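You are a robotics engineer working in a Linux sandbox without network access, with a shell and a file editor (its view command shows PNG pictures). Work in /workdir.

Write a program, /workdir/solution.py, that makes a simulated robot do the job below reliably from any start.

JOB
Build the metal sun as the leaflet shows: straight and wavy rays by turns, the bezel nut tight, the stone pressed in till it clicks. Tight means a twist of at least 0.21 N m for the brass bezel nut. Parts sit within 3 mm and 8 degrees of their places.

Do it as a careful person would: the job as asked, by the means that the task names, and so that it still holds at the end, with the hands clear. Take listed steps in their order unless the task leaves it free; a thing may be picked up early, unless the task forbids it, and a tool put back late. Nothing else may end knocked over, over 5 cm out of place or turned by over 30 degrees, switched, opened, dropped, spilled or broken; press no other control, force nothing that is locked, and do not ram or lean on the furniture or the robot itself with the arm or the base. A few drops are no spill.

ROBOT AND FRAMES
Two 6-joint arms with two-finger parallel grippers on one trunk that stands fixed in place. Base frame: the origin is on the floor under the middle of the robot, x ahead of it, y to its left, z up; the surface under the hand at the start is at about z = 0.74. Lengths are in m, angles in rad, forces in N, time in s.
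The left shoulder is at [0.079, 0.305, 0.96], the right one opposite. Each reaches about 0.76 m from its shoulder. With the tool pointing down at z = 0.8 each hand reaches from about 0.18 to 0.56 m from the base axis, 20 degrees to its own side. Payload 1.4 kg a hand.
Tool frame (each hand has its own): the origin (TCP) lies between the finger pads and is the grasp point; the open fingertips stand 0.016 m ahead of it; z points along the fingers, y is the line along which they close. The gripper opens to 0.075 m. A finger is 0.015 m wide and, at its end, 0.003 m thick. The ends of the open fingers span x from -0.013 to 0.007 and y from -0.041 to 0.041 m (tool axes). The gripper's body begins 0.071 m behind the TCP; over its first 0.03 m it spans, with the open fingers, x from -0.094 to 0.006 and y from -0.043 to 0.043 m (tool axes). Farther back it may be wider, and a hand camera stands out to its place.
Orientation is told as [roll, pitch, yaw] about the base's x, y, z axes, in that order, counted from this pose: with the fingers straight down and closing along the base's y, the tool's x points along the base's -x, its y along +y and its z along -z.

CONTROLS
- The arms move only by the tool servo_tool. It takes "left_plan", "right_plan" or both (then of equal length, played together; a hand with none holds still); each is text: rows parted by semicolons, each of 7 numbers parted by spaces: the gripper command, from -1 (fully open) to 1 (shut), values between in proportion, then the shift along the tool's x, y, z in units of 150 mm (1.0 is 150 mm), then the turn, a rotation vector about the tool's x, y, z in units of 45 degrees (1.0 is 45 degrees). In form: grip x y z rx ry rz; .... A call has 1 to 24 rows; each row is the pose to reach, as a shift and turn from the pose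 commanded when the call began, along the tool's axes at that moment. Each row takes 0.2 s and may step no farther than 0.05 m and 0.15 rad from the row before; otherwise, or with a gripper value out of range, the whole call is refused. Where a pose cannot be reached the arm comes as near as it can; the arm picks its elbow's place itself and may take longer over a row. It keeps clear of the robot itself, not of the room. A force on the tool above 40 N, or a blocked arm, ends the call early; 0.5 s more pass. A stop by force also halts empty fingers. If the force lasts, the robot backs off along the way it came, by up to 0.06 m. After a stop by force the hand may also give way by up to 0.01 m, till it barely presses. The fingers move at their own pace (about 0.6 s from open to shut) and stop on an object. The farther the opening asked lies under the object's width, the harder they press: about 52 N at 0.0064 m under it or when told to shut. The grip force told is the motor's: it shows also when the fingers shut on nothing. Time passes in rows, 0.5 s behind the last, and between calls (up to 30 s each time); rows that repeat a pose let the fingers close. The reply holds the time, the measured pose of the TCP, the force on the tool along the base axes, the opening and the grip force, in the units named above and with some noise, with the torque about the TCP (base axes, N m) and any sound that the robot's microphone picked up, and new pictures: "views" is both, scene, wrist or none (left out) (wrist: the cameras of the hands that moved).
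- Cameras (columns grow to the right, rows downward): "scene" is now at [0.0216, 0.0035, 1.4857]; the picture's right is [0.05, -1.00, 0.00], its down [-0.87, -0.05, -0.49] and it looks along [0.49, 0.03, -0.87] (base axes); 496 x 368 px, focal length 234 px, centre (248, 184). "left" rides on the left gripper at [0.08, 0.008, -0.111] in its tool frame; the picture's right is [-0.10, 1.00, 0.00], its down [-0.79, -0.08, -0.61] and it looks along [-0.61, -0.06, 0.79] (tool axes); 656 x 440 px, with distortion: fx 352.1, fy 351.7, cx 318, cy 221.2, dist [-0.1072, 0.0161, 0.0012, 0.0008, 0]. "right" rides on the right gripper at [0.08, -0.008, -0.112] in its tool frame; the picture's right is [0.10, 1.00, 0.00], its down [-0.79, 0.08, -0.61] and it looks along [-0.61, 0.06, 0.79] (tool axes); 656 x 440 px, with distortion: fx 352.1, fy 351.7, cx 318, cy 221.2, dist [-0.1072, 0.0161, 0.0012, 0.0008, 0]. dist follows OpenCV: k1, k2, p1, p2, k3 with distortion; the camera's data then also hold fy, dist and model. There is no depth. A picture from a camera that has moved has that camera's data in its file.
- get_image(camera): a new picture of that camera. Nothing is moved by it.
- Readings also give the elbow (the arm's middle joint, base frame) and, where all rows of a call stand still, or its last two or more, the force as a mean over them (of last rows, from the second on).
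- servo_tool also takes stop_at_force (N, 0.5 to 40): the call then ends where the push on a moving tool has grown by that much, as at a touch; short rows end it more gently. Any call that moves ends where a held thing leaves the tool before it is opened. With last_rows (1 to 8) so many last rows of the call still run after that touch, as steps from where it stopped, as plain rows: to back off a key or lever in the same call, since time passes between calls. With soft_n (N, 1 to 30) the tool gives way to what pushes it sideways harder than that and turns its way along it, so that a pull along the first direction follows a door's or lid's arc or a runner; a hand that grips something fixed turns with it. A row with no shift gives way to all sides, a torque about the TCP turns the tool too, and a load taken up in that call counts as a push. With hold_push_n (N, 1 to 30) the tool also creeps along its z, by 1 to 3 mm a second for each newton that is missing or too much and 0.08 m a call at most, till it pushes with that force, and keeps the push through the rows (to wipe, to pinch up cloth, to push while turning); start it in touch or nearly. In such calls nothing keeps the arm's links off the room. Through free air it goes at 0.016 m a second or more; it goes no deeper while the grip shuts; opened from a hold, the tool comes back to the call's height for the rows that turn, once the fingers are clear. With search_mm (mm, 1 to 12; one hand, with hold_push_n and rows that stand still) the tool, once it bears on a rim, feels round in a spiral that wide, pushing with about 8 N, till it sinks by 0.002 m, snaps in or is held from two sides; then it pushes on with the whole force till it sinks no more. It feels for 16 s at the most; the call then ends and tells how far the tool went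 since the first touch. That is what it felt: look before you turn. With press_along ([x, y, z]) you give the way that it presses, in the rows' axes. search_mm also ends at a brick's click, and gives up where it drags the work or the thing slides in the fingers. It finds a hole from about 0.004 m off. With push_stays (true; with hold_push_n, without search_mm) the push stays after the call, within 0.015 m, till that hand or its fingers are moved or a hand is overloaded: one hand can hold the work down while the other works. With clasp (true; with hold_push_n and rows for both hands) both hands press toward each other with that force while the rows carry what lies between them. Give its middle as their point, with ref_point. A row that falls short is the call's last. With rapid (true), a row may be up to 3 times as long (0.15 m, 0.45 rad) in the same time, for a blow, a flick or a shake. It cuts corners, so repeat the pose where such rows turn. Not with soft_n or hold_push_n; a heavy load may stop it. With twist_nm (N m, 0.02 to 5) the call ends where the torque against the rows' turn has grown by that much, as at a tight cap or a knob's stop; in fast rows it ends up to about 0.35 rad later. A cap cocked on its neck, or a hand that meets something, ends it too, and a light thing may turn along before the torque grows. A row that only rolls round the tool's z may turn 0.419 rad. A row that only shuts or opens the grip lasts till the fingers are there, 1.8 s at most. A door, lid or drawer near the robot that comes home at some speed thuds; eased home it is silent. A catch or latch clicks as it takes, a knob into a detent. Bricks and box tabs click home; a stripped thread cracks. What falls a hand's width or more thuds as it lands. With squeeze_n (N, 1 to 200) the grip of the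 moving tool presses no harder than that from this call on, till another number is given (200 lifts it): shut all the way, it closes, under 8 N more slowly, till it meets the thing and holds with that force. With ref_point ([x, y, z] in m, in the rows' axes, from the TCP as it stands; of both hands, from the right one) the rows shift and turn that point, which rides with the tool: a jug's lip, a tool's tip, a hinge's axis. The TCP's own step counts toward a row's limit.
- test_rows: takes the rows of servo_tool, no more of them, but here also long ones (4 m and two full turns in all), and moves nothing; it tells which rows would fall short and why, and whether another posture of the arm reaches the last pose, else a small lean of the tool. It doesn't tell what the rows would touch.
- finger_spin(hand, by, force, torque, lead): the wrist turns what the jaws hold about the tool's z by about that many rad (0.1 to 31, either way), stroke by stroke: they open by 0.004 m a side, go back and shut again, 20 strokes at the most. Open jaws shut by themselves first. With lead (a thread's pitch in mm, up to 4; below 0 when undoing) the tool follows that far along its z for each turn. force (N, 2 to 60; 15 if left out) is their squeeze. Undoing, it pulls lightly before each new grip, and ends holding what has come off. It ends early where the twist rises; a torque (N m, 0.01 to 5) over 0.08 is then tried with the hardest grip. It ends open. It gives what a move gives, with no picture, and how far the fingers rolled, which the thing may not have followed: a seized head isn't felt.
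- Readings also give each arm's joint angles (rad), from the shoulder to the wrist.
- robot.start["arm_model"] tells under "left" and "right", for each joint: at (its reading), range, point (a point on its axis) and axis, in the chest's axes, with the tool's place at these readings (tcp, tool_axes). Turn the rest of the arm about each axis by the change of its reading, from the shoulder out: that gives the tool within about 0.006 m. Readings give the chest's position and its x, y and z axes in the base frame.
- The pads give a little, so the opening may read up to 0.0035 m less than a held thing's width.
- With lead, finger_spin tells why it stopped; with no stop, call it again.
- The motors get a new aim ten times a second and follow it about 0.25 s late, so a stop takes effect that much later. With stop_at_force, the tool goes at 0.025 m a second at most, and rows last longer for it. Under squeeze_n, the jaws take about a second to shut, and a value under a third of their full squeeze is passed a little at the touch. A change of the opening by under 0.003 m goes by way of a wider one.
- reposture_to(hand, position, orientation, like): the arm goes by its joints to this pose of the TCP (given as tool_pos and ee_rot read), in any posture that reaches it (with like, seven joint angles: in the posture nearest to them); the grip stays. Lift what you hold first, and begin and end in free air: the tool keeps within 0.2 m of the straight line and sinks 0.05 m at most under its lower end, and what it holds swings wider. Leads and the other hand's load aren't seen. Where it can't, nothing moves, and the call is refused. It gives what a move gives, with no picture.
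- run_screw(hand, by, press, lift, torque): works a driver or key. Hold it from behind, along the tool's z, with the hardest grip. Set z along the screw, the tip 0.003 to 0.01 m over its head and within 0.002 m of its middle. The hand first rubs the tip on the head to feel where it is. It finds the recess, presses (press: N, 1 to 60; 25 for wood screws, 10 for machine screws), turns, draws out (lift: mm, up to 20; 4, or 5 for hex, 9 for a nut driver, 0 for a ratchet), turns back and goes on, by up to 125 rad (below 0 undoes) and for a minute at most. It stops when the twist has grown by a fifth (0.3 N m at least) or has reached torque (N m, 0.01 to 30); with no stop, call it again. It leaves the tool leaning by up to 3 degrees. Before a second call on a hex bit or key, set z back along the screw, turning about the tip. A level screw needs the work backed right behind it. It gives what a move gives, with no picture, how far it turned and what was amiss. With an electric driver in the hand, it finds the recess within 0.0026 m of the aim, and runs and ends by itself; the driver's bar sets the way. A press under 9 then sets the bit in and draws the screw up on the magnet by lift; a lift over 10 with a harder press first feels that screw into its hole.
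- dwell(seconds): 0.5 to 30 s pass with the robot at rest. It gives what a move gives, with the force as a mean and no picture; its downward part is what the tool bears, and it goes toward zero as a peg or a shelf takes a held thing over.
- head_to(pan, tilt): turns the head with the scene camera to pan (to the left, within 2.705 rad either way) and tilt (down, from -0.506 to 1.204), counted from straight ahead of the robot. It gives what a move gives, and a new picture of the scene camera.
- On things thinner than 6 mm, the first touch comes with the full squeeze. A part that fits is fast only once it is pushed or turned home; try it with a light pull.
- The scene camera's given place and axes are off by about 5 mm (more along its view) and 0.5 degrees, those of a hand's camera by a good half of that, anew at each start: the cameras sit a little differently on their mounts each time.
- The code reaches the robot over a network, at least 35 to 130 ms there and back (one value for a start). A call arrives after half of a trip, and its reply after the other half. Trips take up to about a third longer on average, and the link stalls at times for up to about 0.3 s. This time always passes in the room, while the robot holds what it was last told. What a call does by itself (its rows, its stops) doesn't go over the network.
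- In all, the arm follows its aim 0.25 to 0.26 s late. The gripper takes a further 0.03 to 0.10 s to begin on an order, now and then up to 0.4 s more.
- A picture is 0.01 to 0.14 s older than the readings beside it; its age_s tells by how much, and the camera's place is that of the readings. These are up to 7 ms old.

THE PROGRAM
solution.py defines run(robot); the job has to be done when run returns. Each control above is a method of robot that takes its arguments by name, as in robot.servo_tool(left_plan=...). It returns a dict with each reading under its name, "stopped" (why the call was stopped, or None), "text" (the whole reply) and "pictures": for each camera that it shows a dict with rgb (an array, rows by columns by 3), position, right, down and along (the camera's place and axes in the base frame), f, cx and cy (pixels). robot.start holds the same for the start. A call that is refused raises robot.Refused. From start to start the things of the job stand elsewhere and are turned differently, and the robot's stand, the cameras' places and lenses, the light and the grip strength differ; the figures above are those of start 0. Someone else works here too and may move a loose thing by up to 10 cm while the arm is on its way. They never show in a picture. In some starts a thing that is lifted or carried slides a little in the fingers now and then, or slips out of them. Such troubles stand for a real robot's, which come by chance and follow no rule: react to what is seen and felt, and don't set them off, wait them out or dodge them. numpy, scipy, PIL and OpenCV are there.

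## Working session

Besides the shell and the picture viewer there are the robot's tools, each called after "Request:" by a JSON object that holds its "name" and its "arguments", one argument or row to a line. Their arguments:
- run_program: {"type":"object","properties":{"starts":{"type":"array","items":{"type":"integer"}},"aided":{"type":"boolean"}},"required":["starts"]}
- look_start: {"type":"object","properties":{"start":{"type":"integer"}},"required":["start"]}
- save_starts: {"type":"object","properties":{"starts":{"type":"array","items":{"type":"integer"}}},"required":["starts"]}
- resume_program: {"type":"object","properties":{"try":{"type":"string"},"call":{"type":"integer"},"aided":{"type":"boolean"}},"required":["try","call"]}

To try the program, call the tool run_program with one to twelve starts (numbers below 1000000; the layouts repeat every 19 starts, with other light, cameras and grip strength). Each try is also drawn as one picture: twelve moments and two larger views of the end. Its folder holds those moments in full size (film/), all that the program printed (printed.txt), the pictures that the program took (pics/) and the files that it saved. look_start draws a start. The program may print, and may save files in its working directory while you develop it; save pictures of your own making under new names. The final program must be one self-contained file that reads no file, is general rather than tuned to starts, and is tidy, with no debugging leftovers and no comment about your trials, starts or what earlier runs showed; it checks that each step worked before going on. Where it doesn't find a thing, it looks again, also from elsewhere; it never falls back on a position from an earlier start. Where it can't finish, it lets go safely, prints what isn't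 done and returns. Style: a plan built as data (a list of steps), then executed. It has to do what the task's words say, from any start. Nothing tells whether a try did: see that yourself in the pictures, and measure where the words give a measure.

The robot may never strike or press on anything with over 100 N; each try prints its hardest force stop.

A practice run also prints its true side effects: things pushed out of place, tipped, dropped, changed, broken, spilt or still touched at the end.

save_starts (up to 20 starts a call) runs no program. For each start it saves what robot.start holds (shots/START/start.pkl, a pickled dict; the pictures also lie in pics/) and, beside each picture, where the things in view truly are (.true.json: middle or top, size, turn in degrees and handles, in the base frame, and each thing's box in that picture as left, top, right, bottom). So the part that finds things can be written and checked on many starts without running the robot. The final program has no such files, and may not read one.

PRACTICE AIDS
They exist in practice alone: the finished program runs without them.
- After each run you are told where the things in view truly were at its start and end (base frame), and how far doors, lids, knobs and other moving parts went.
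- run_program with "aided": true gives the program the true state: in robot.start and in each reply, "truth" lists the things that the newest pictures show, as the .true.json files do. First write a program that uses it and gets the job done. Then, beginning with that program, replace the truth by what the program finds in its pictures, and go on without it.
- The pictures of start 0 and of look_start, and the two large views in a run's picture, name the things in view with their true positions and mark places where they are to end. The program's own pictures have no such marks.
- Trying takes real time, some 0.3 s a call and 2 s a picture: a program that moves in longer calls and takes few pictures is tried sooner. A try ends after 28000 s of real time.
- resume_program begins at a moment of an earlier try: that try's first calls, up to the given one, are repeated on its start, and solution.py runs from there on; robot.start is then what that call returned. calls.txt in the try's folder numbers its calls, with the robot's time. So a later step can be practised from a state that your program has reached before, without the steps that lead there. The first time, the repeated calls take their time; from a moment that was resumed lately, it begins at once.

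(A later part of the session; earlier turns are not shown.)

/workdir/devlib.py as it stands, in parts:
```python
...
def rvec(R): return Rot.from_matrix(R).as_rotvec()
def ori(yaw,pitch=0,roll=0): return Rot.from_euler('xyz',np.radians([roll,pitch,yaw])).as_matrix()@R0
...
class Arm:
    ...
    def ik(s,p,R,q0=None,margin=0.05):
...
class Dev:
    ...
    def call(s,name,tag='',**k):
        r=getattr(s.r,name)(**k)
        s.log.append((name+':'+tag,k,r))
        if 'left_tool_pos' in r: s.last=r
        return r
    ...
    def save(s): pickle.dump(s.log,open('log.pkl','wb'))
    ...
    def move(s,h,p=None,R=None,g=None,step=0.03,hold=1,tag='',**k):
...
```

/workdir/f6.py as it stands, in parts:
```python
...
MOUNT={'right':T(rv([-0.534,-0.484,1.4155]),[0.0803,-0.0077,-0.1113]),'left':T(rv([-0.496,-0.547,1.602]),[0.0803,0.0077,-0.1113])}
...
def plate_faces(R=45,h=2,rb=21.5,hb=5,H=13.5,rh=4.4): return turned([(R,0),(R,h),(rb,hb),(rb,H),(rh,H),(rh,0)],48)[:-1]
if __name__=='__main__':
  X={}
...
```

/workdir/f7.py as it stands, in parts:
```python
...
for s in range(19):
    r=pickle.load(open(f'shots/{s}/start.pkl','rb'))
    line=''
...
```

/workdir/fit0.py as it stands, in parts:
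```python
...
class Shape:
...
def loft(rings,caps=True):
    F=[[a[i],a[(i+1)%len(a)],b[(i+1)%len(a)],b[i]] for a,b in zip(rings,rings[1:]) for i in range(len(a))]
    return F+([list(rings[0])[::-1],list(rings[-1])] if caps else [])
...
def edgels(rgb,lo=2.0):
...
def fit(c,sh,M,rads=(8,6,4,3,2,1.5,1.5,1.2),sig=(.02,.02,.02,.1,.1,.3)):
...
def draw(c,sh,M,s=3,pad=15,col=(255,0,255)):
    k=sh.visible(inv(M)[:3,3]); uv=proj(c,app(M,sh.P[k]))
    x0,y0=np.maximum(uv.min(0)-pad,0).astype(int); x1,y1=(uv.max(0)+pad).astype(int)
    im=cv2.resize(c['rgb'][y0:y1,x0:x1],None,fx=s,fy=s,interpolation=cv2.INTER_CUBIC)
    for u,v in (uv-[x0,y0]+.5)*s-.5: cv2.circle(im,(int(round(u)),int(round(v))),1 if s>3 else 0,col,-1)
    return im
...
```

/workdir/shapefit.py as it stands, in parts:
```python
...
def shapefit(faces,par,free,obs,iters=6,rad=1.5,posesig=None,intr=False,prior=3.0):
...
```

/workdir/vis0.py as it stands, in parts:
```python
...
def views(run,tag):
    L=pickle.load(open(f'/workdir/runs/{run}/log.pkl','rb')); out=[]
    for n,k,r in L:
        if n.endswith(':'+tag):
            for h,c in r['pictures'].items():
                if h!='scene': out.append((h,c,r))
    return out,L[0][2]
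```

Request:
{"name": "run_program", "arguments": {
  "starts": [2]
}}

```text
start 2: the program ran to its end; ended at 182 s after 93 calls; force stops 0; side effects: none; picture: runs/005_start2/film.png
truly, at the start (base frame, m): sun hub middle [0.439, 0.04, 0.754], turned 52.0 degrees; straight brass ray middle [0.309, 0.098, 0.745], turned -35.0 degrees; wavy copper ray middle [0.482, -0.088, 0.745], turned 9.0 degrees; straight brass ray middle [0.32, -0.083, 0.745], turned -142.0 degrees; wavy copper ray middle [0.408, 0.176, 0.745], turned -167.0 degrees; straight brass ray middle [0.575, 0.264, 0.745], turned -35.0 degrees; wavy copper ray middle [0.356, -0.168, 0.745], turned 157.0 degrees; straight brass ray middle [0.589, -0.008, 0.745], turned -176.0 degrees; wavy copper ray middle [0.586, 0.083, 0.745], turned -116.0 degrees; straight brass ray middle [0.494, 0.247, 0.745], turned 81.0 degrees; wavy copper ray middle [0.567, -0.085, 0.745], turned -65.0 degrees; copper face plate middle [0.37, 0.293, 0.747], turned -72.0 degrees; brass bezel nut middle [0.405, -0.325, 0.748], turned -18.0 degrees; turquoise centre stone middle [0.455, -0.294, 0.748], turned -88.0 degrees
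truly, at the end (base frame, m): sun hub middle [0.439, 0.04, 0.754], turned 52.0 degrees; straight brass ray middle [0.309, 0.098, 0.745], turned -35.0 degrees; wavy copper ray middle [0.482, -0.088, 0.745], turned 9.0 degrees; straight brass ray middle [0.32, -0.083, 0.745], turned -142.0 degrees; wavy copper ray middle [0.408, 0.176, 0.745], turned -167.0 degrees; straight brass ray middle [0.575, 0.264, 0.745], turned -35.0 degrees; wavy copper ray middle [0.356, -0.168, 0.745], turned 157.0 degrees; straight brass ray middle [0.589, -0.008, 0.745], turned -176.0 degrees; wavy copper ray middle [0.586, 0.083, 0.745], turned -116.0 degrees; straight brass ray middle [0.494, 0.247, 0.745], turned 81.0 degrees; wavy copper ray middle [0.567, -0.085, 0.745], turned -65.0 degrees; copper face plate middle [0.37, 0.293, 0.747], turned -72.0 degrees; brass bezel nut middle [0.405, -0.325, 0.748], turned -18.0 degrees; turquoise centre stone middle [0.455, -0.294, 0.748], turned -88.0 degrees; leaflet middle [0.793, 0.098, 0.873], turned -86.0 degrees
appr mean [  0.5  -0.9   3.7   4.  -15.1   8.7  -7.7   7.3   5.9] sd [0.89 0.7  0.64 1.52 3.03 4.3  2.71 2.6  1.12]
appr_slow mean [  0.2  -0.8   2.8   4.5 -15.7  11.7 -10.4   9.7   7.1] sd [0.68 0.3  0.46 0.87 2.96 3.92 3.7  2.55 1.92]
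dither2 mean [-0.9  0.1 -1.   0.5  1.   1.8  0.1 -2.2  0.1] sd [0.79 0.38 0.72 0.83 1.64 3.53 3.79 0.87 2.63]
dither4 mean [-0.7 -0.4 -0.2  0.9  2.2 -2.4  3.1 -1.7  0.9] sd [0.65 0.51 0.97 0.99 2.25 3.19 3.4  1.   1.36]
dither4b mean [-0.8  0.1 -1.6  0.5  2.2  3.2 -1.6 -1.   1.2] sd [0.88 1.04 0.93 2.07 1.49 5.23 2.86 1.71 1.75]
```

```bash
cd /workdir; cat > f8.py <<'E'
from fit0 import *
V,s=views('005_start2','fing')
print([(h,r[h+'_gripper_width']) for h,c,r in V])
ims=[c['rgb'][130:440,60:600] for h,c,r in V if h=='left'][1:5]
V2,s=views('005_start2','other')
ims+=[c['rgb'][:310,60:600] for h,c,r in V2]
save(ims,'v/a.png',2)
E
python3 f8.py
```

```text
[('right', 0.0751), ('left', 0.0751), ('right', 0.0559), ('left', 0.0559), ('right', 0.0381), ('left', 0.0381), ('right', 0.0189), ('left', 0.0189), ('right', 0.0), ('left', 0.0), ('right', 0.0747), ('left', 0.0747)]
```

View /workdir/v/a.png

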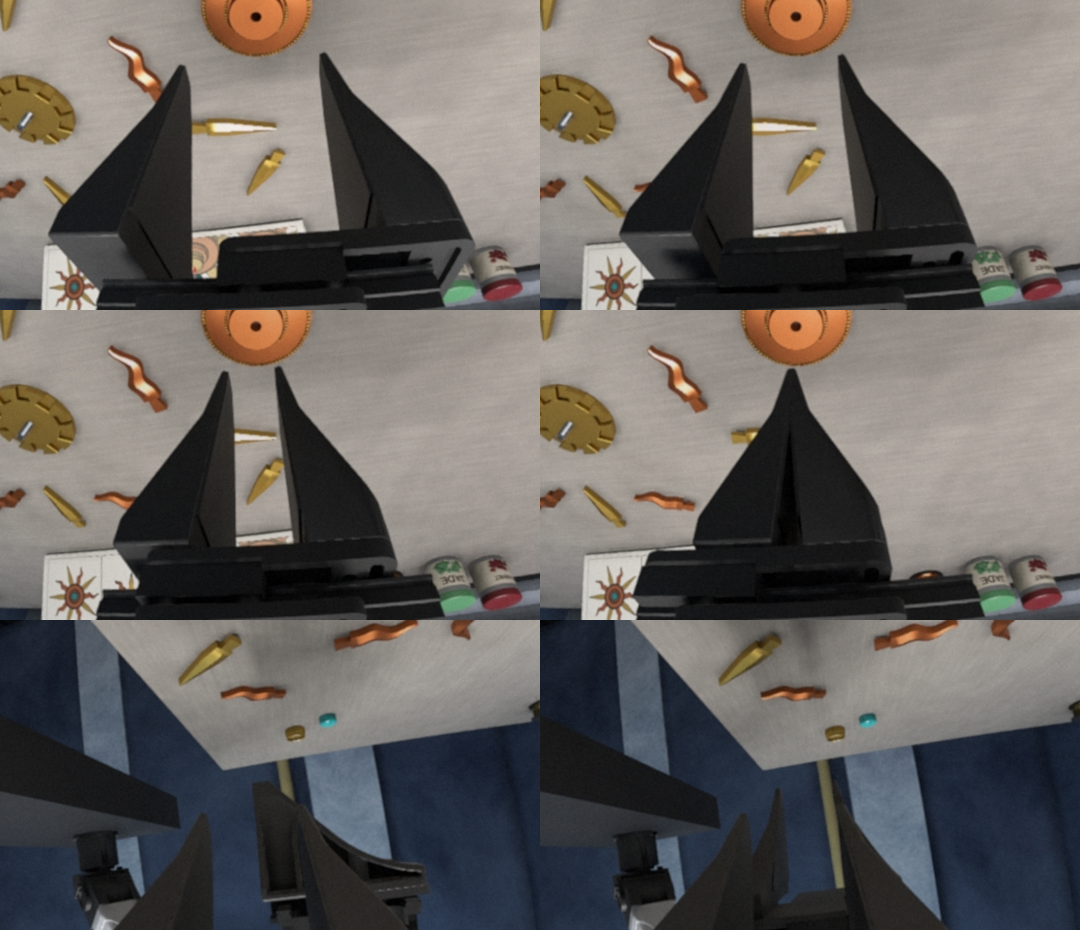

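```bash
cd /workdir; cat > f8.py <<'E'
from fit0 import *
V,s=views('005_start2','fing'); V2,s=views('005_start2','other')
z=lambda im,k:cv2.resize((255*(im/255.)**.55).astype(np.uint8),None,fx=k,fy=k,interpolation=cv2.INTER_CUBIC)
c=V2[0][1]; 
ims=[z(c['rgb'][150:300,290:440],3.5),z(V[1][1]['rgb'][165:270,170:275],5),z(V[1][1]['rgb'][155:260,390:495],5)]
save(ims,'v/a.png',3)
print(V2[0][2].keys())
E
python3 f8.py
```

```text
dict_keys(['stopped', 'text', 'taken', 'pictures'])
```

View /workdir/v/a.png

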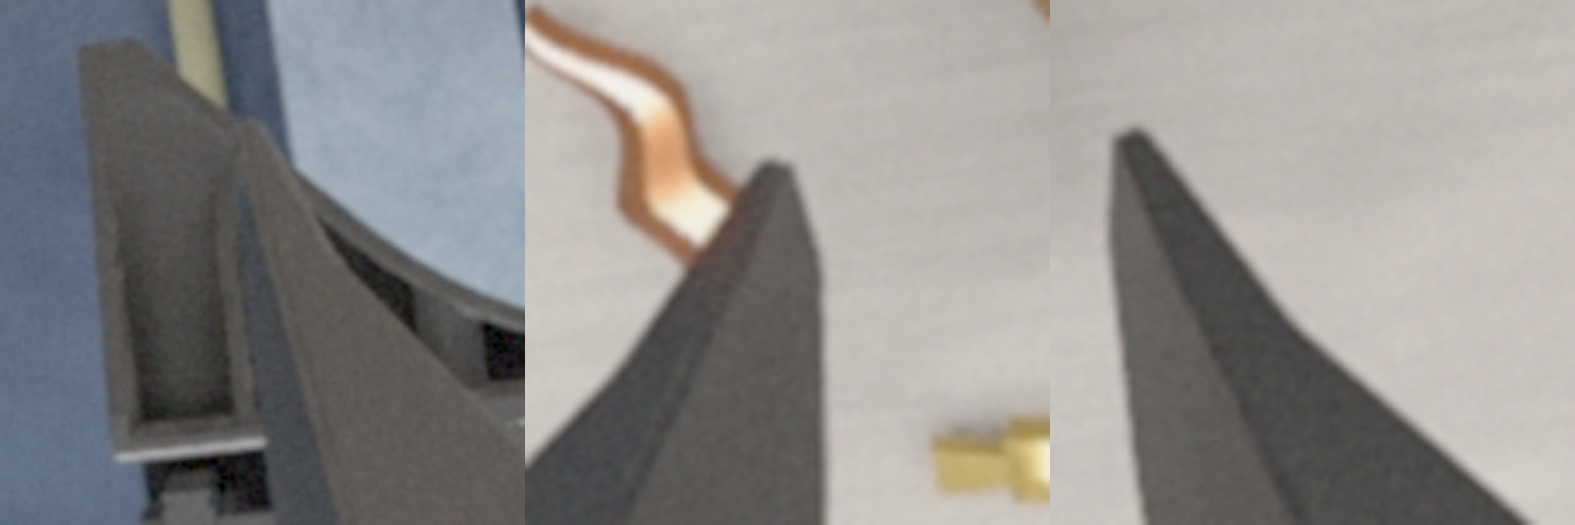

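```bash
cd /workdir; cat > f9.py <<'E'
from shapefit import *
from f6 import MOUNT
def finger_faces(z0=16,f0=6,b0=-3,t0=2.6,z1=-4,f1=6,b1=-22,t1=6.5,z2=-58,f2=6,b2=-60,t2=26,y1=0,y2=0):
    return loft([[(f,y,z),(b,y,z),(b,y+t,z),(f,y+t,z)] for z,f,b,t,y in ((z0,f0,b0,t0,0),(z1,f1,b1,t1,y1),(z2,f2,b2,t2,y2))])
def jaws(w):
    def fn(**par):
        F=finger_faces(**par)
        return [np.array(f)+[0,w/2,0] for f in F]+[((np.array(f)+[0,w/2,0])*[1,-1,1])[::-1] for f in F]
    return fn
if __name__=='__main__':
    obs=[]
    for s in range(19):
        r=pickle.load(open(f'shots/{s}/start.pkl','rb'))
        for h in ('left','right'):
            c=r['pictures'][h]; c['E']=edgels(c['rgb']); obs.append(dict(c=c,M=inv(MOUNT[h]),h=h,s=s))
    par=dict(zip(finger_faces.__code__.co_varnames,finger_faces.__defaults__)); fn=jaws(75)
    S=(.003,.003,.003,.004,.004,.004)
    for rnd in range(6):
        sh=Shape(fn(**par))
        for o in obs:
            o['M'],o['score'],_=max((fit(o['c'],sh,inv(MOUNT[o['h']])@T(p=[a,b,0]),(14,10,8,6,4,3,2,1.5),S) for a,b in ((0,0),(.003,0),(-.003,0))),key=lambda f:f[1])
        par=shapefit(fn,par,[k for k in par if k not in ('z0','f0','z2')],obs,4,[4,3,3,2,1.5,1.5][rnd],(.001,.001,.001,.0005,.0005,.0005),prior=3)
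        D=np.array([np.r_[(MOUNT[o['h']]@o['M'])[:3,3]*1e3,rvec((MOUNT[o['h']]@o['M'])[:3,:3])*1e3] for o in obs]); print(D[::2].mean(0).round(1),D[1::2].mean(0).round(1),D.std(0).round(1))
    print([int(o['score']) for o in obs]); print(D[[0,1,4,5]].round(1))
    sh=Shape(fn(**par))
    save([draw(o['c'],sh,o['M'],2,5,(255,255,0)) for o in obs[4:6]],'v/a.png',1)
E
python3 f9.py
```

```text
16197 1.005 {'b0': -4.79, 't0': 3.36, 'z1': -6.0, 'f1': 7.31, 'b1': -24.0, 't1': 6.28, 'f2': 4.0, 'b2': -62.0, 't2': 27.75, 'y1': 0.75, 'y2': 1.51} []
[-0.6 -0.6  0.1  1.6 -1.3 -0.2] [-2.9  0.4  0.7 -0.6 -1.4 -0.5] [2.2 2.  1.9 2.5 1.5 1.8]
18664 0.705 {'b0': -5.3, 't0': 3.1, 'z1': -8.0, 'f1': 7.57, 'b1': -25.88, 't1': 6.04, 'f2': 2.44, 'b2': -64.0, 't2': 28.51, 'y1': 0.35, 'y2': 1.98} []
[-0.1 -0.7 -0.3  1.3 -0.9 -0.4] [-2.1  0.3  0.  -0.1 -0.8  0.2] [2.1 2.  2.4 2.4 2.5 1.8]
22842 0.611 {'b0': -5.22, 't0': 3.14, 'z1': -10.0, 'f1': 6.62, 'b1': -27.88, 't1': 6.35, 'f2': 2.29, 'b2': -65.62, 't2': 28.86, 'y1': 1.0, 'y2': 2.44} []
[-0.1 -0.6 -0.2  0.  -2.3 -0.2] [-2.   0.4  0.4  1.3 -1.8  0.1] [2.2 2.  2.3 1.9 2.7 1.5]
24550 0.394 {'b0': -5.43, 't0': 3.09, 'z1': -10.15, 'f1': 5.93, 'b1': -29.88, 't1': 6.6, 'f2': 2.97, 'b2': -65.16, 't2': 28.69, 'y1': 1.26, 'y2': 2.32} []
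[ 0.1 -0.6 -0.3 -0.3 -1.7 -0.7] [-1.9  0.4  0.3  1.5 -0.9  0.4] [2.2 2.1 2.3 2.2 2.6 1.6]
24860 0.298 {'b0': -5.4, 't0': 3.1, 'z1': -9.86, 'f1': 5.59, 'b1': -30.72, 't1': 6.71, 'f2': 3.04, 'b2': -65.31, 't2': 28.81, 'y1': 1.39, 'y2': 2.28} []
[ 0.1 -0.6 -0.4 -1.5 -1.6 -0.2] [-1.9  0.4  0.4  2.3  0.  -0. ] [2.2 2.1 2.3 2.8 2.3 1.7]
25131 0.296 {'b0': -5.36, 't0': 3.11, 'z1': -9.71, 'f1': 5.5, 'b1': -30.79, 't1': 6.74, 'f2': 2.98, 'b2': -65.66, 't2': 28.93, 'y1': 1.44, 'y2': 2.33} []
[ 0.  -0.6 -0.4 -1.6 -1.1 -0.1] [-1.9  0.4  0.4  2.1  0.9 -0.4] [2.2 2.1 2.3 3.  2.5 1.6]
[361, 867, 937, 804, 823, 771, 822, 595, 837, 816, 883, 803, 878, 834, 560, 832, 859, 760, 570, 808, 882, 717, 623, 918, 827, 815, 865, 803, 858, 683, 836, 785, 822, 795, 884, 849, 836, 841]
[[ 0.6 -1.2 -0.8  3.8 -0.1 -1.2]
 [-0.8 -2.   1.1  4.1 -3.5  0. ]
 [-3.8 -2.9 -3.6 -1.7  1.4 -0.5]
 [-1.9 -0.5  0.1  0.2  2.7  1.4]]
```

View /workdir/v/a.png

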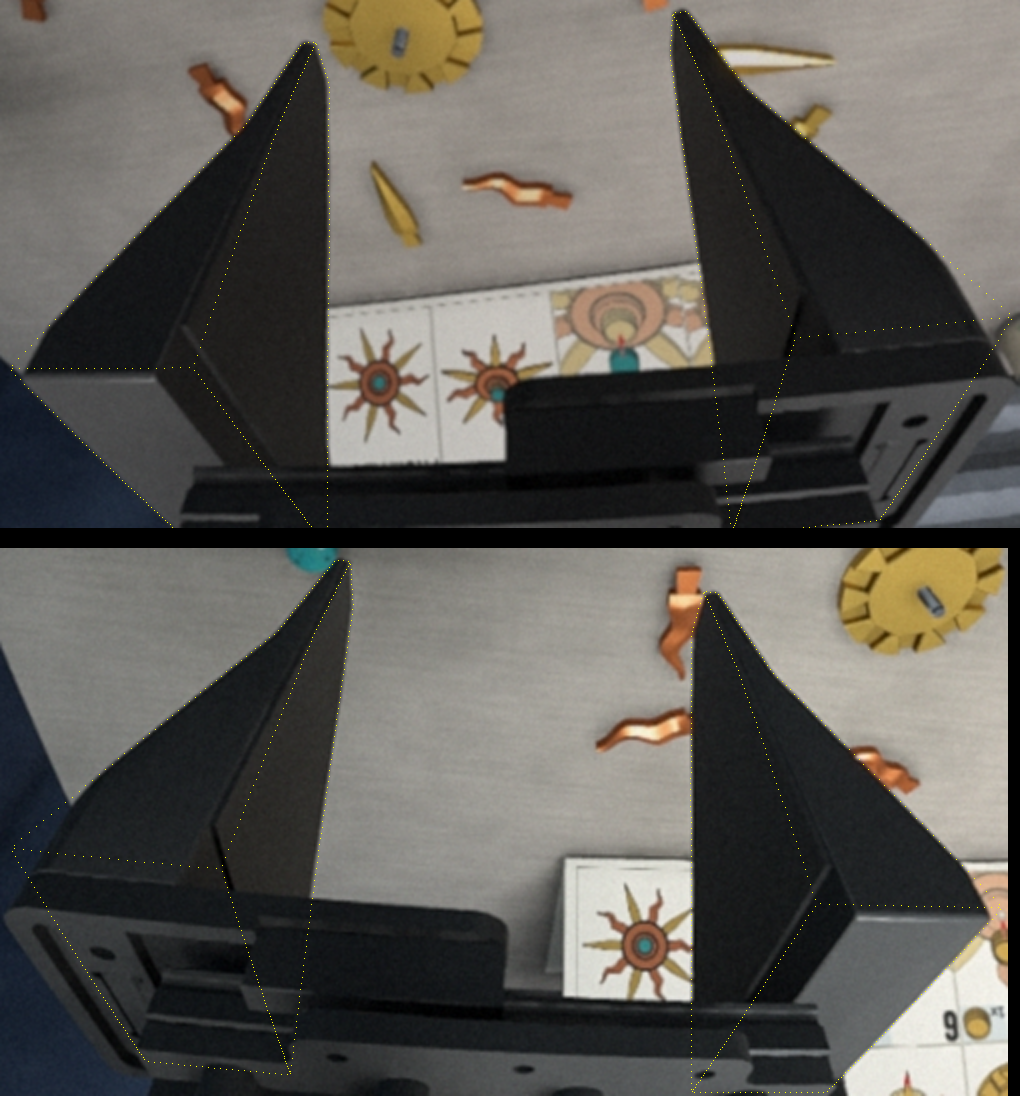

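```bash
cd /workdir
cat > e5.py <<'E'
def run(robot):
    d=Dev(robot); rng=np.random.default_rng(1)
    park={'left':([0.17,0.56,0.98],ori(60)),'right':([0.17,-0.56,0.98],ori(-60))}
    try:
        for h in park: d.move(h,*park[h],step=.045)
        r=d.call('head_to','scene',pan=0.0,tilt=1.05)
        T=[t for t in r['truth'] if any(k in t['name'] for k in ('ray','hub','plate','nut','stone'))]
        hub=[t for t in T if 'hub' in t['name']]
        for h,sg in (('right',-1),('left',1)):
            base=np.array([0.06,0.3*sg])
            for t in sorted([t for t in T if t['centre'][1]*sg>0 or t in hub],key=lambda t:-sg*t['centre'][1]):
                c=np.array(t['centre']); az=np.degrees(np.arctan2(c[1]-base[1],c[0]-base[0]))
                for tr in range(300):
                    y=rng.uniform(-110,110)*(1 if c[0]<0.55 else 0.5); R=ori(az+y,-rng.uniform(0,min(40,tr)))
                    p=np.r_[c[:2],0.805]-0.01*(c-np.r_[base,0])*[1,1,0]
                    qs=d.arm[h].at.copy(); qs[5]=-np.radians(y)
                    if d.arm[h].ik(p,R,qs)[1]:
                        if d.cmd[h][0][2]>0.9: d.move(h,p+[-.03,0,.06],R,step=.045)
                        d.move(h,p,R,views='wrist',tag='part',step=.04); d.log[-1][1]['target']=t; break
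            d.move(h,d.cmd[h][0]+[-.06,0,.06]); d.move(h,*park[h],step=.045)
    finally: d.save()
E
cat devlib.py e5.py > solution.py
```

```text
(no output)
```

Request:
{"name": "run_program", "arguments": {
  "starts": [0,1,3,8,13,16],
  "aided": true
}}

```text
start 0: the program ran to its end; ended at 66 s after 24 calls; force stops 0; side effects: none; picture: runs/006_start0/film.png
truly, at the start (base frame, m): sun hub middle [0.376, -0.014, 0.754], turned -94.0 degrees; straight brass ray middle [0.403, 0.302, 0.745], turned 90.0 degrees; wavy copper ray middle [0.457, -0.265, 0.745], turned -83.0 degrees; straight brass ray middle [0.385, -0.243, 0.745], turned -91.0 degrees; wavy copper ray middle [0.41, 0.126, 0.745], turned -173.0 degrees; straight brass ray middle [0.57, -0.011, 0.745], turned -114.0 degrees; wavy copper ray middle [0.306, -0.234, 0.745], turned -67.0 degrees; straight brass ray middle [0.61, -0.128, 0.745], turned -112.0 degrees; wavy copper ray middle [0.585, 0.107, 0.745], turned 6.0 degrees; straight brass ray middle [0.454, -0.023, 0.745], turned -88.0 degrees; wavy copper ray middle [0.379, -0.143, 0.745], turned 29.0 degrees; copper face plate middle [0.467, 0.47, 0.747], turned 27.0 degrees; brass bezel nut middle [0.447, -0.344, 0.748], turned -73.0 degrees; turquoise centre stone middle [0.395, -0.454, 0.748], turned 55.0 degrees; polish tin middle [0.42, 0.675, 0.748], turned -98.0 degrees
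truly, at the end (base frame, m): sun hub middle [0.376, -0.014, 0.754], turned -94.0 degrees; straight brass ray middle [0.403, 0.302, 0.745], turned 90.0 degrees; wavy copper ray middle [0.457, -0.265, 0.745], turned -83.0 degrees; straight brass ray middle [0.385, -0.243, 0.745], turned -91.0 degrees; wavy copper ray middle [0.41, 0.126, 0.745], turned -173.0 degrees; straight brass ray middle [0.57, -0.011, 0.745], turned -114.0 degrees; wavy copper ray middle [0.306, -0.234, 0.745], turned -67.0 degrees; straight brass ray middle [0.61, -0.128, 0.745], turned -112.0 degrees; wavy copper ray middle [0.585, 0.107, 0.745], turned 6.0 degrees; straight brass ray middle [0.454, -0.023, 0.745], turned -88.0 degrees; wavy copper ray middle [0.379, -0.143, 0.745], turned 29.0 degrees; copper face plate middle [0.467, 0.47, 0.747], turned 27.0 degrees; brass bezel nut middle [0.447, -0.344, 0.748], turned -73.0 degrees; turquoise centre stone middle [0.395, -0.454, 0.748], turned 55.0 degrees; polish tin middle [0.42, 0.675, 0.748], turned -98.0 degrees; teal mailer right lid wing middle [0.346, 0.865, 0.741], turned to 0.0 degrees (shut 90.0, open 0.0)
truly, parts that move: teal mailer lid flap turns from 90 (shut) to 0 (open) degrees: -0 at the start, -0 to -0 on the way, -0 at the end; teal mailer right lid wing turns from 90 (shut) to 0 (open) degrees: 0 at the start, 0 to 0 on the way, 0 at the end

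start 1: the program ran to its end; ended at 70 s after 25 calls; force stops 0; side effects: none; picture: runs/006_start1/film.png
truly, at the start (base frame, m): sun hub middle [0.452, -0.028, 0.754], turned 58.0 degrees; straight brass ray middle [0.543, 0.252, 0.745], turned -95.0 degrees; wavy copper ray middle [0.624, -0.157, 0.745], turned -68.0 degrees; straight brass ray middle [0.507, -0.261, 0.745], turned -90.0 degrees; wavy copper ray middle [0.419, 0.079, 0.745], turned -13.0 degrees; straight brass ray middle [0.602, 0.214, 0.745], turned 107.0 degrees; wavy copper ray middle [0.425, -0.347, 0.745], turned -154.0 degrees; straight brass ray middle [0.634, -0.041, 0.745], turned -56.0 degrees; wavy copper ray middle [0.692, 0.15, 0.745], turned 103.0 degrees; straight brass ray middle [0.586, 0.073, 0.745], turned 1.0 degrees; wavy copper ray middle [0.524, -0.129, 0.745], turned 5.0 degrees; copper face plate middle [0.421, 0.32, 0.747], turned -13.0 degrees; brass bezel nut middle [0.509, -0.409, 0.748], turned 141.0 degrees; turquoise centre stone middle [0.681, -0.306, 0.748], turned 167.0 degrees; polish tin middle [0.52, 0.675, 0.748], turned -98.0 degrees
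truly, at the end (base frame, m): sun hub middle [0.452, -0.028, 0.754], turned 58.0 degrees; straight brass ray middle [0.543, 0.252, 0.745], turned -95.0 degrees; wavy copper ray middle [0.624, -0.157, 0.745], turned -68.0 degrees; straight brass ray middle [0.507, -0.261, 0.745], turned -90.0 degrees; wavy copper ray middle [0.419, 0.079, 0.745], turned -13.0 degrees; straight brass ray middle [0.602, 0.214, 0.745], turned 107.0 degrees; wavy copper ray middle [0.425, -0.347, 0.745], turned -154.0 degrees; straight brass ray middle [0.634, -0.041, 0.745], turned -56.0 degrees; wavy copper ray middle [0.692, 0.15, 0.745], turned 103.0 degrees; straight brass ray middle [0.586, 0.073, 0.745], turned 1.0 degrees; wavy copper ray middle [0.524, -0.129, 0.745], turned 5.0 degrees; copper face plate middle [0.421, 0.32, 0.747], turned -13.0 degrees; brass bezel nut middle [0.509, -0.409, 0.748], turned 141.0 degrees; turquoise centre stone middle [0.681, -0.306, 0.748], turned 167.0 degrees; polish tin middle [0.52, 0.675, 0.748], turned -98.0 degrees

start 3: the program ran to its end; ended at 61 s after 24 calls; force stops 0; side effects: none; picture: runs/006_start3/film.png
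truly, at the start (base frame, m): sun hub middle [0.475, 0.182, 0.754], turned -80.0 degrees; straight brass ray middle [0.354, 0.332, 0.745], turned 97.0 degrees; wavy copper ray middle [0.549, -0.134, 0.745], turned -10.0 degrees; straight brass ray middle [0.354, 0.007, 0.745], turned 66.0 degrees; wavy copper ray middle [0.474, 0.381, 0.745], turned 88.0 degrees; straight brass ray middle [0.593, 0.361, 0.745], turned -153.0 degrees; wavy copper ray middle [0.434, -0.089, 0.745], turned 18.0 degrees; straight brass ray middle [0.564, -0.022, 0.745], turned 157.0 degrees; wavy copper ray middle [0.626, 0.217, 0.745], turned 77.0 degrees; straight brass ray middle [0.485, 0.273, 0.745], turned 17.0 degrees; wavy copper ray middle [0.595, 0.075, 0.745], turned -27.0 degrees; copper face plate middle [0.472, 0.504, 0.747], turned -42.0 degrees; brass bezel nut middle [0.419, -0.157, 0.748], turned 159.0 degrees; turquoise centre stone middle [0.447, -0.24, 0.748], turned -113.0 degrees
truly, at the end (base frame, m): sun hub middle [0.475, 0.182, 0.754], turned -80.0 degrees; straight brass ray middle [0.354, 0.332, 0.745], turned 97.0 degrees; wavy copper ray middle [0.549, -0.134, 0.745], turned -10.0 degrees; straight brass ray middle [0.354, 0.007, 0.745], turned 66.0 degrees; wavy copper ray middle [0.474, 0.381, 0.745], turned 88.0 degrees; straight brass ray middle [0.593, 0.361, 0.745], turned -153.0 degrees; wavy copper ray middle [0.434, -0.089, 0.745], turned 18.0 degrees; straight brass ray middle [0.564, -0.022, 0.745], turned 157.0 degrees; wavy copper ray middle [0.626, 0.217, 0.745], turned 77.0 degrees; straight brass ray middle [0.485, 0.273, 0.745], turned 17.0 degrees; wavy copper ray middle [0.595, 0.075, 0.745], turned -27.0 degrees; copper face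 plate middle [0.472, 0.504, 0.747], turned -42.0 degrees; brass bezel nut middle [0.419, -0.157, 0.748], turned 159.0 degrees; turquoise centre stone middle [0.447, -0.24, 0.748], turned -113.0 degrees; polish tin middle [0.47, 0.825, 0.748], turned -98.0 degrees
truly, parts that move: teal mailer lid flap turns from 90 (shut) to 0 (open) degrees: -0 at the start, -0 to -0 on the way, -0 at the end

start 8: the program ran to its end; ended at 70 s after 25 calls; force stops 0; side effects: none; picture: runs/006_start8/film.png
truly, at the start (base frame, m): sun hub middle [0.419, 0.101, 0.754], turned -171.0 degrees; straight brass ray middle [0.377, 0.363, 0.745], turned -16.0 degrees; wavy copper ray middle [0.61, -0.097, 0.745], turned -72.0 degrees; straight brass ray middle [0.427, -0.032, 0.745], turned 89.0 degrees; wavy copper ray middle [0.427, 0.261, 0.745], turned -66.0 degrees; straight brass ray middle [0.532, 0.37, 0.745], turned 87.0 degrees; wavy copper ray middle [0.313, -0.133, 0.745], turned -112.0 degrees; straight brass ray middle [0.585, 0.034, 0.745], turned -33.0 degrees; wavy copper ray middle [0.56, 0.212, 0.745], turned -151.0 degrees; straight brass ray middle [0.472, 0.409, 0.745], turned -83.0 degrees; wavy copper ray middle [0.514, 0.051, 0.745], turned -88.0 degrees; copper face plate middle [0.724, 0.453, 0.747], turned -142.0 degrees; brass bezel nut middle [0.384, -0.118, 0.748], turned -2.0 degrees; turquoise centre stone middle [0.439, -0.287, 0.748], turned -143.0 degrees; polish tin middle [0.47, 0.825, 0.748], turned -98.0 degrees
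truly, at the end (base frame, m): sun hub middle [0.419, 0.101, 0.754], turned -171.0 degrees; straight brass ray middle [0.377, 0.363, 0.745], turned -16.0 degrees; wavy copper ray middle [0.61, -0.097, 0.745], turned -72.0 degrees; straight brass ray middle [0.427, -0.032, 0.745], turned 89.0 degrees; wavy copper ray middle [0.427, 0.261, 0.745], turned -66.0 degrees; straight brass ray middle [0.532, 0.37, 0.745], turned 87.0 degrees; wavy copper ray middle [0.313, -0.133, 0.745], turned -112.0 degrees; straight brass ray middle [0.585, 0.034, 0.745], turned -33.0 degrees; wavy copper ray middle [0.56, 0.212, 0.745], turned -151.0 degrees; straight brass ray middle [0.472, 0.409, 0.745], turned -83.0 degrees; wavy copper ray middle [0.514, 0.051, 0.745], turned -88.0 degrees; copper face plate middle [0.724, 0.453, 0.747], turned -142.0 degrees; brass bezel nut middle [0.384, -0.118, 0.748], turned -2.0 degrees; turquoise centre stone middle [0.439, -0.287, 0.748], turned -143.0 degrees

start 13: the program ran to its end; ended at 66 s after 23 calls; force stops 0; side effects: none; picture: runs/006_start13/film.png
truly, at the start (base frame, m): sun hub middle [0.621, -0.13, 0.754], turned -89.0 degrees; straight brass ray middle [0.47, -0.061, 0.745], turned -30.0 degrees; wavy copper ray middle [0.593, -0.256, 0.745], turned -90.0 degrees; straight brass ray middle [0.508, -0.155, 0.745], turned 103.0 degrees; wavy copper ray middle [0.521, 0.175, 0.745], turned -68.0 degrees; straight brass ray middle [0.598, 0.172, 0.745], turned 74.0 degrees; wavy copper ray middle [0.364, -0.19, 0.745], turned 19.0 degrees; straight brass ray middle [0.707, -0.237, 0.745], turned -73.0 degrees; wavy copper ray middle [0.591, 0.026, 0.745], turned -59.0 degrees; straight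 brass ray middle [0.478, 0.04, 0.745], turned 20.0 degrees; wavy copper ray middle [0.531, -0.307, 0.745], turned -119.0 degrees; copper face plate middle [0.406, 0.176, 0.747], turned -101.0 degrees; brass bezel nut middle [0.457, -0.402, 0.748], turned 39.0 degrees; polish tin middle [0.52, 0.625, 0.748], turned -98.0 degrees
truly, at the end (base frame, m): sun hub middle [0.621, -0.13, 0.754], turned -89.0 degrees; straight brass ray middle [0.47, -0.061, 0.745], turned -30.0 degrees; wavy copper ray middle [0.593, -0.256, 0.745], turned -90.0 degrees; straight brass ray middle [0.508, -0.155, 0.745], turned 103.0 degrees; wavy copper ray middle [0.521, 0.175, 0.745], turned -68.0 degrees; straight brass ray middle [0.598, 0.172, 0.745], turned 74.0 degrees; wavy copper ray middle [0.364, -0.19, 0.745], turned 19.0 degrees; straight brass ray middle [0.707, -0.237, 0.745], turned -73.0 degrees; wavy copper ray middle [0.591, 0.026, 0.745], turned -59.0 degrees; straight brass ray middle [0.478, 0.04, 0.745], turned 20.0 degrees; wavy copper ray middle [0.531, -0.307, 0.745], turned -119.0 degrees; copper face plate middle [0.406, 0.176, 0.747], turned -101.0 degrees; brass bezel nut middle [0.457, -0.402, 0.748], turned 39.0 degrees; turquoise centre stone middle [0.697, -0.408, 0.748], turned -71.0 degrees; polish tin middle [0.52, 0.625, 0.748], turned -98.0 degrees; teal mailer right lid wing middle [0.446, 0.815, 0.741], turned to 0.0 degrees (shut 90.0, open 0.0)
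truly, parts that move: teal mailer right lid wing turns from 90 (shut) to 0 (open) degrees: 0 at the start, 0 to 0 on the way, 0 at the end

start 16: the program ran to its end; ended at 67 s after 25 calls; force stops 0; side effects: none; picture: runs/006_start16/film.png
truly, at the start (base frame, m): sun hub middle [0.525, 0.133, 0.754], turned 24.0 degrees; straight brass ray middle [0.305, 0.363, 0.745], turned 62.0 degrees; wavy copper ray middle [0.508, 0.016, 0.745], turned -109.0 degrees; straight brass ray middle [0.343, -0.106, 0.745], turned -88.0 degrees; wavy copper ray middle [0.342, 0.241, 0.745], turned -13.0 degrees; straight brass ray middle [0.475, 0.277, 0.745], turned 112.0 degrees; wavy copper ray middle [0.307, 0.02, 0.745], turned 80.0 degrees; straight brass ray middle [0.529, -0.242, 0.745], turned 30.0 degrees; wavy copper ray middle [0.562, 0.312, 0.745], turned -136.0 degrees; straight brass ray middle [0.382, 0.349, 0.745], turned 60.0 degrees; wavy copper ray middle [0.457, -0.107, 0.745], turned -66.0 degrees; copper face plate middle [0.353, 0.489, 0.747], turned -15.0 degrees; brass bezel nut middle [0.386, -0.379, 0.748], turned 9.0 degrees; turquoise centre stone middle [0.345, -0.209, 0.748], turned -79.0 degrees; leaflet middle [0.726, 0.153, 0.873], turned -93.0 degrees
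truly, at the end (base frame, m): sun hub middle [0.525, 0.133, 0.754], turned 24.0 degrees; straight brass ray middle [0.305, 0.363, 0.745], turned 62.0 degrees; wavy copper ray middle [0.508, 0.016, 0.745], turned -109.0 degrees; straight brass ray middle [0.343, -0.106, 0.745], turned -88.0 degrees; wavy copper ray middle [0.342, 0.241, 0.745], turned -13.0 degrees; straight brass ray middle [0.475, 0.277, 0.745], turned 112.0 degrees; wavy copper ray middle [0.307, 0.02, 0.745], turned 80.0 degrees; straight brass ray middle [0.529, -0.242, 0.745], turned 30.0 degrees; wavy copper ray middle [0.562, 0.312, 0.745], turned -136.0 degrees; straight brass ray middle [0.382, 0.349, 0.745], turned 60.0 degrees; wavy copper ray middle [0.471, -0.162, 0.745], turned -60.0 degrees; copper face plate middle [0.353, 0.489, 0.747], turned -15.0 degrees; brass bezel nut middle [0.386, -0.379, 0.748], turned 9.0 degrees; turquoise centre stone middle [0.345, -0.209, 0.748], turned -79.0 degrees; polish tin middle [0.37, 0.775, 0.748], turned -98.0 degrees
truly, parts that move: teal mailer lid flap turns from 90 (shut) to 0 (open) degrees: -0 at the start, -0 to -0 on the way, -0 at the end
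```

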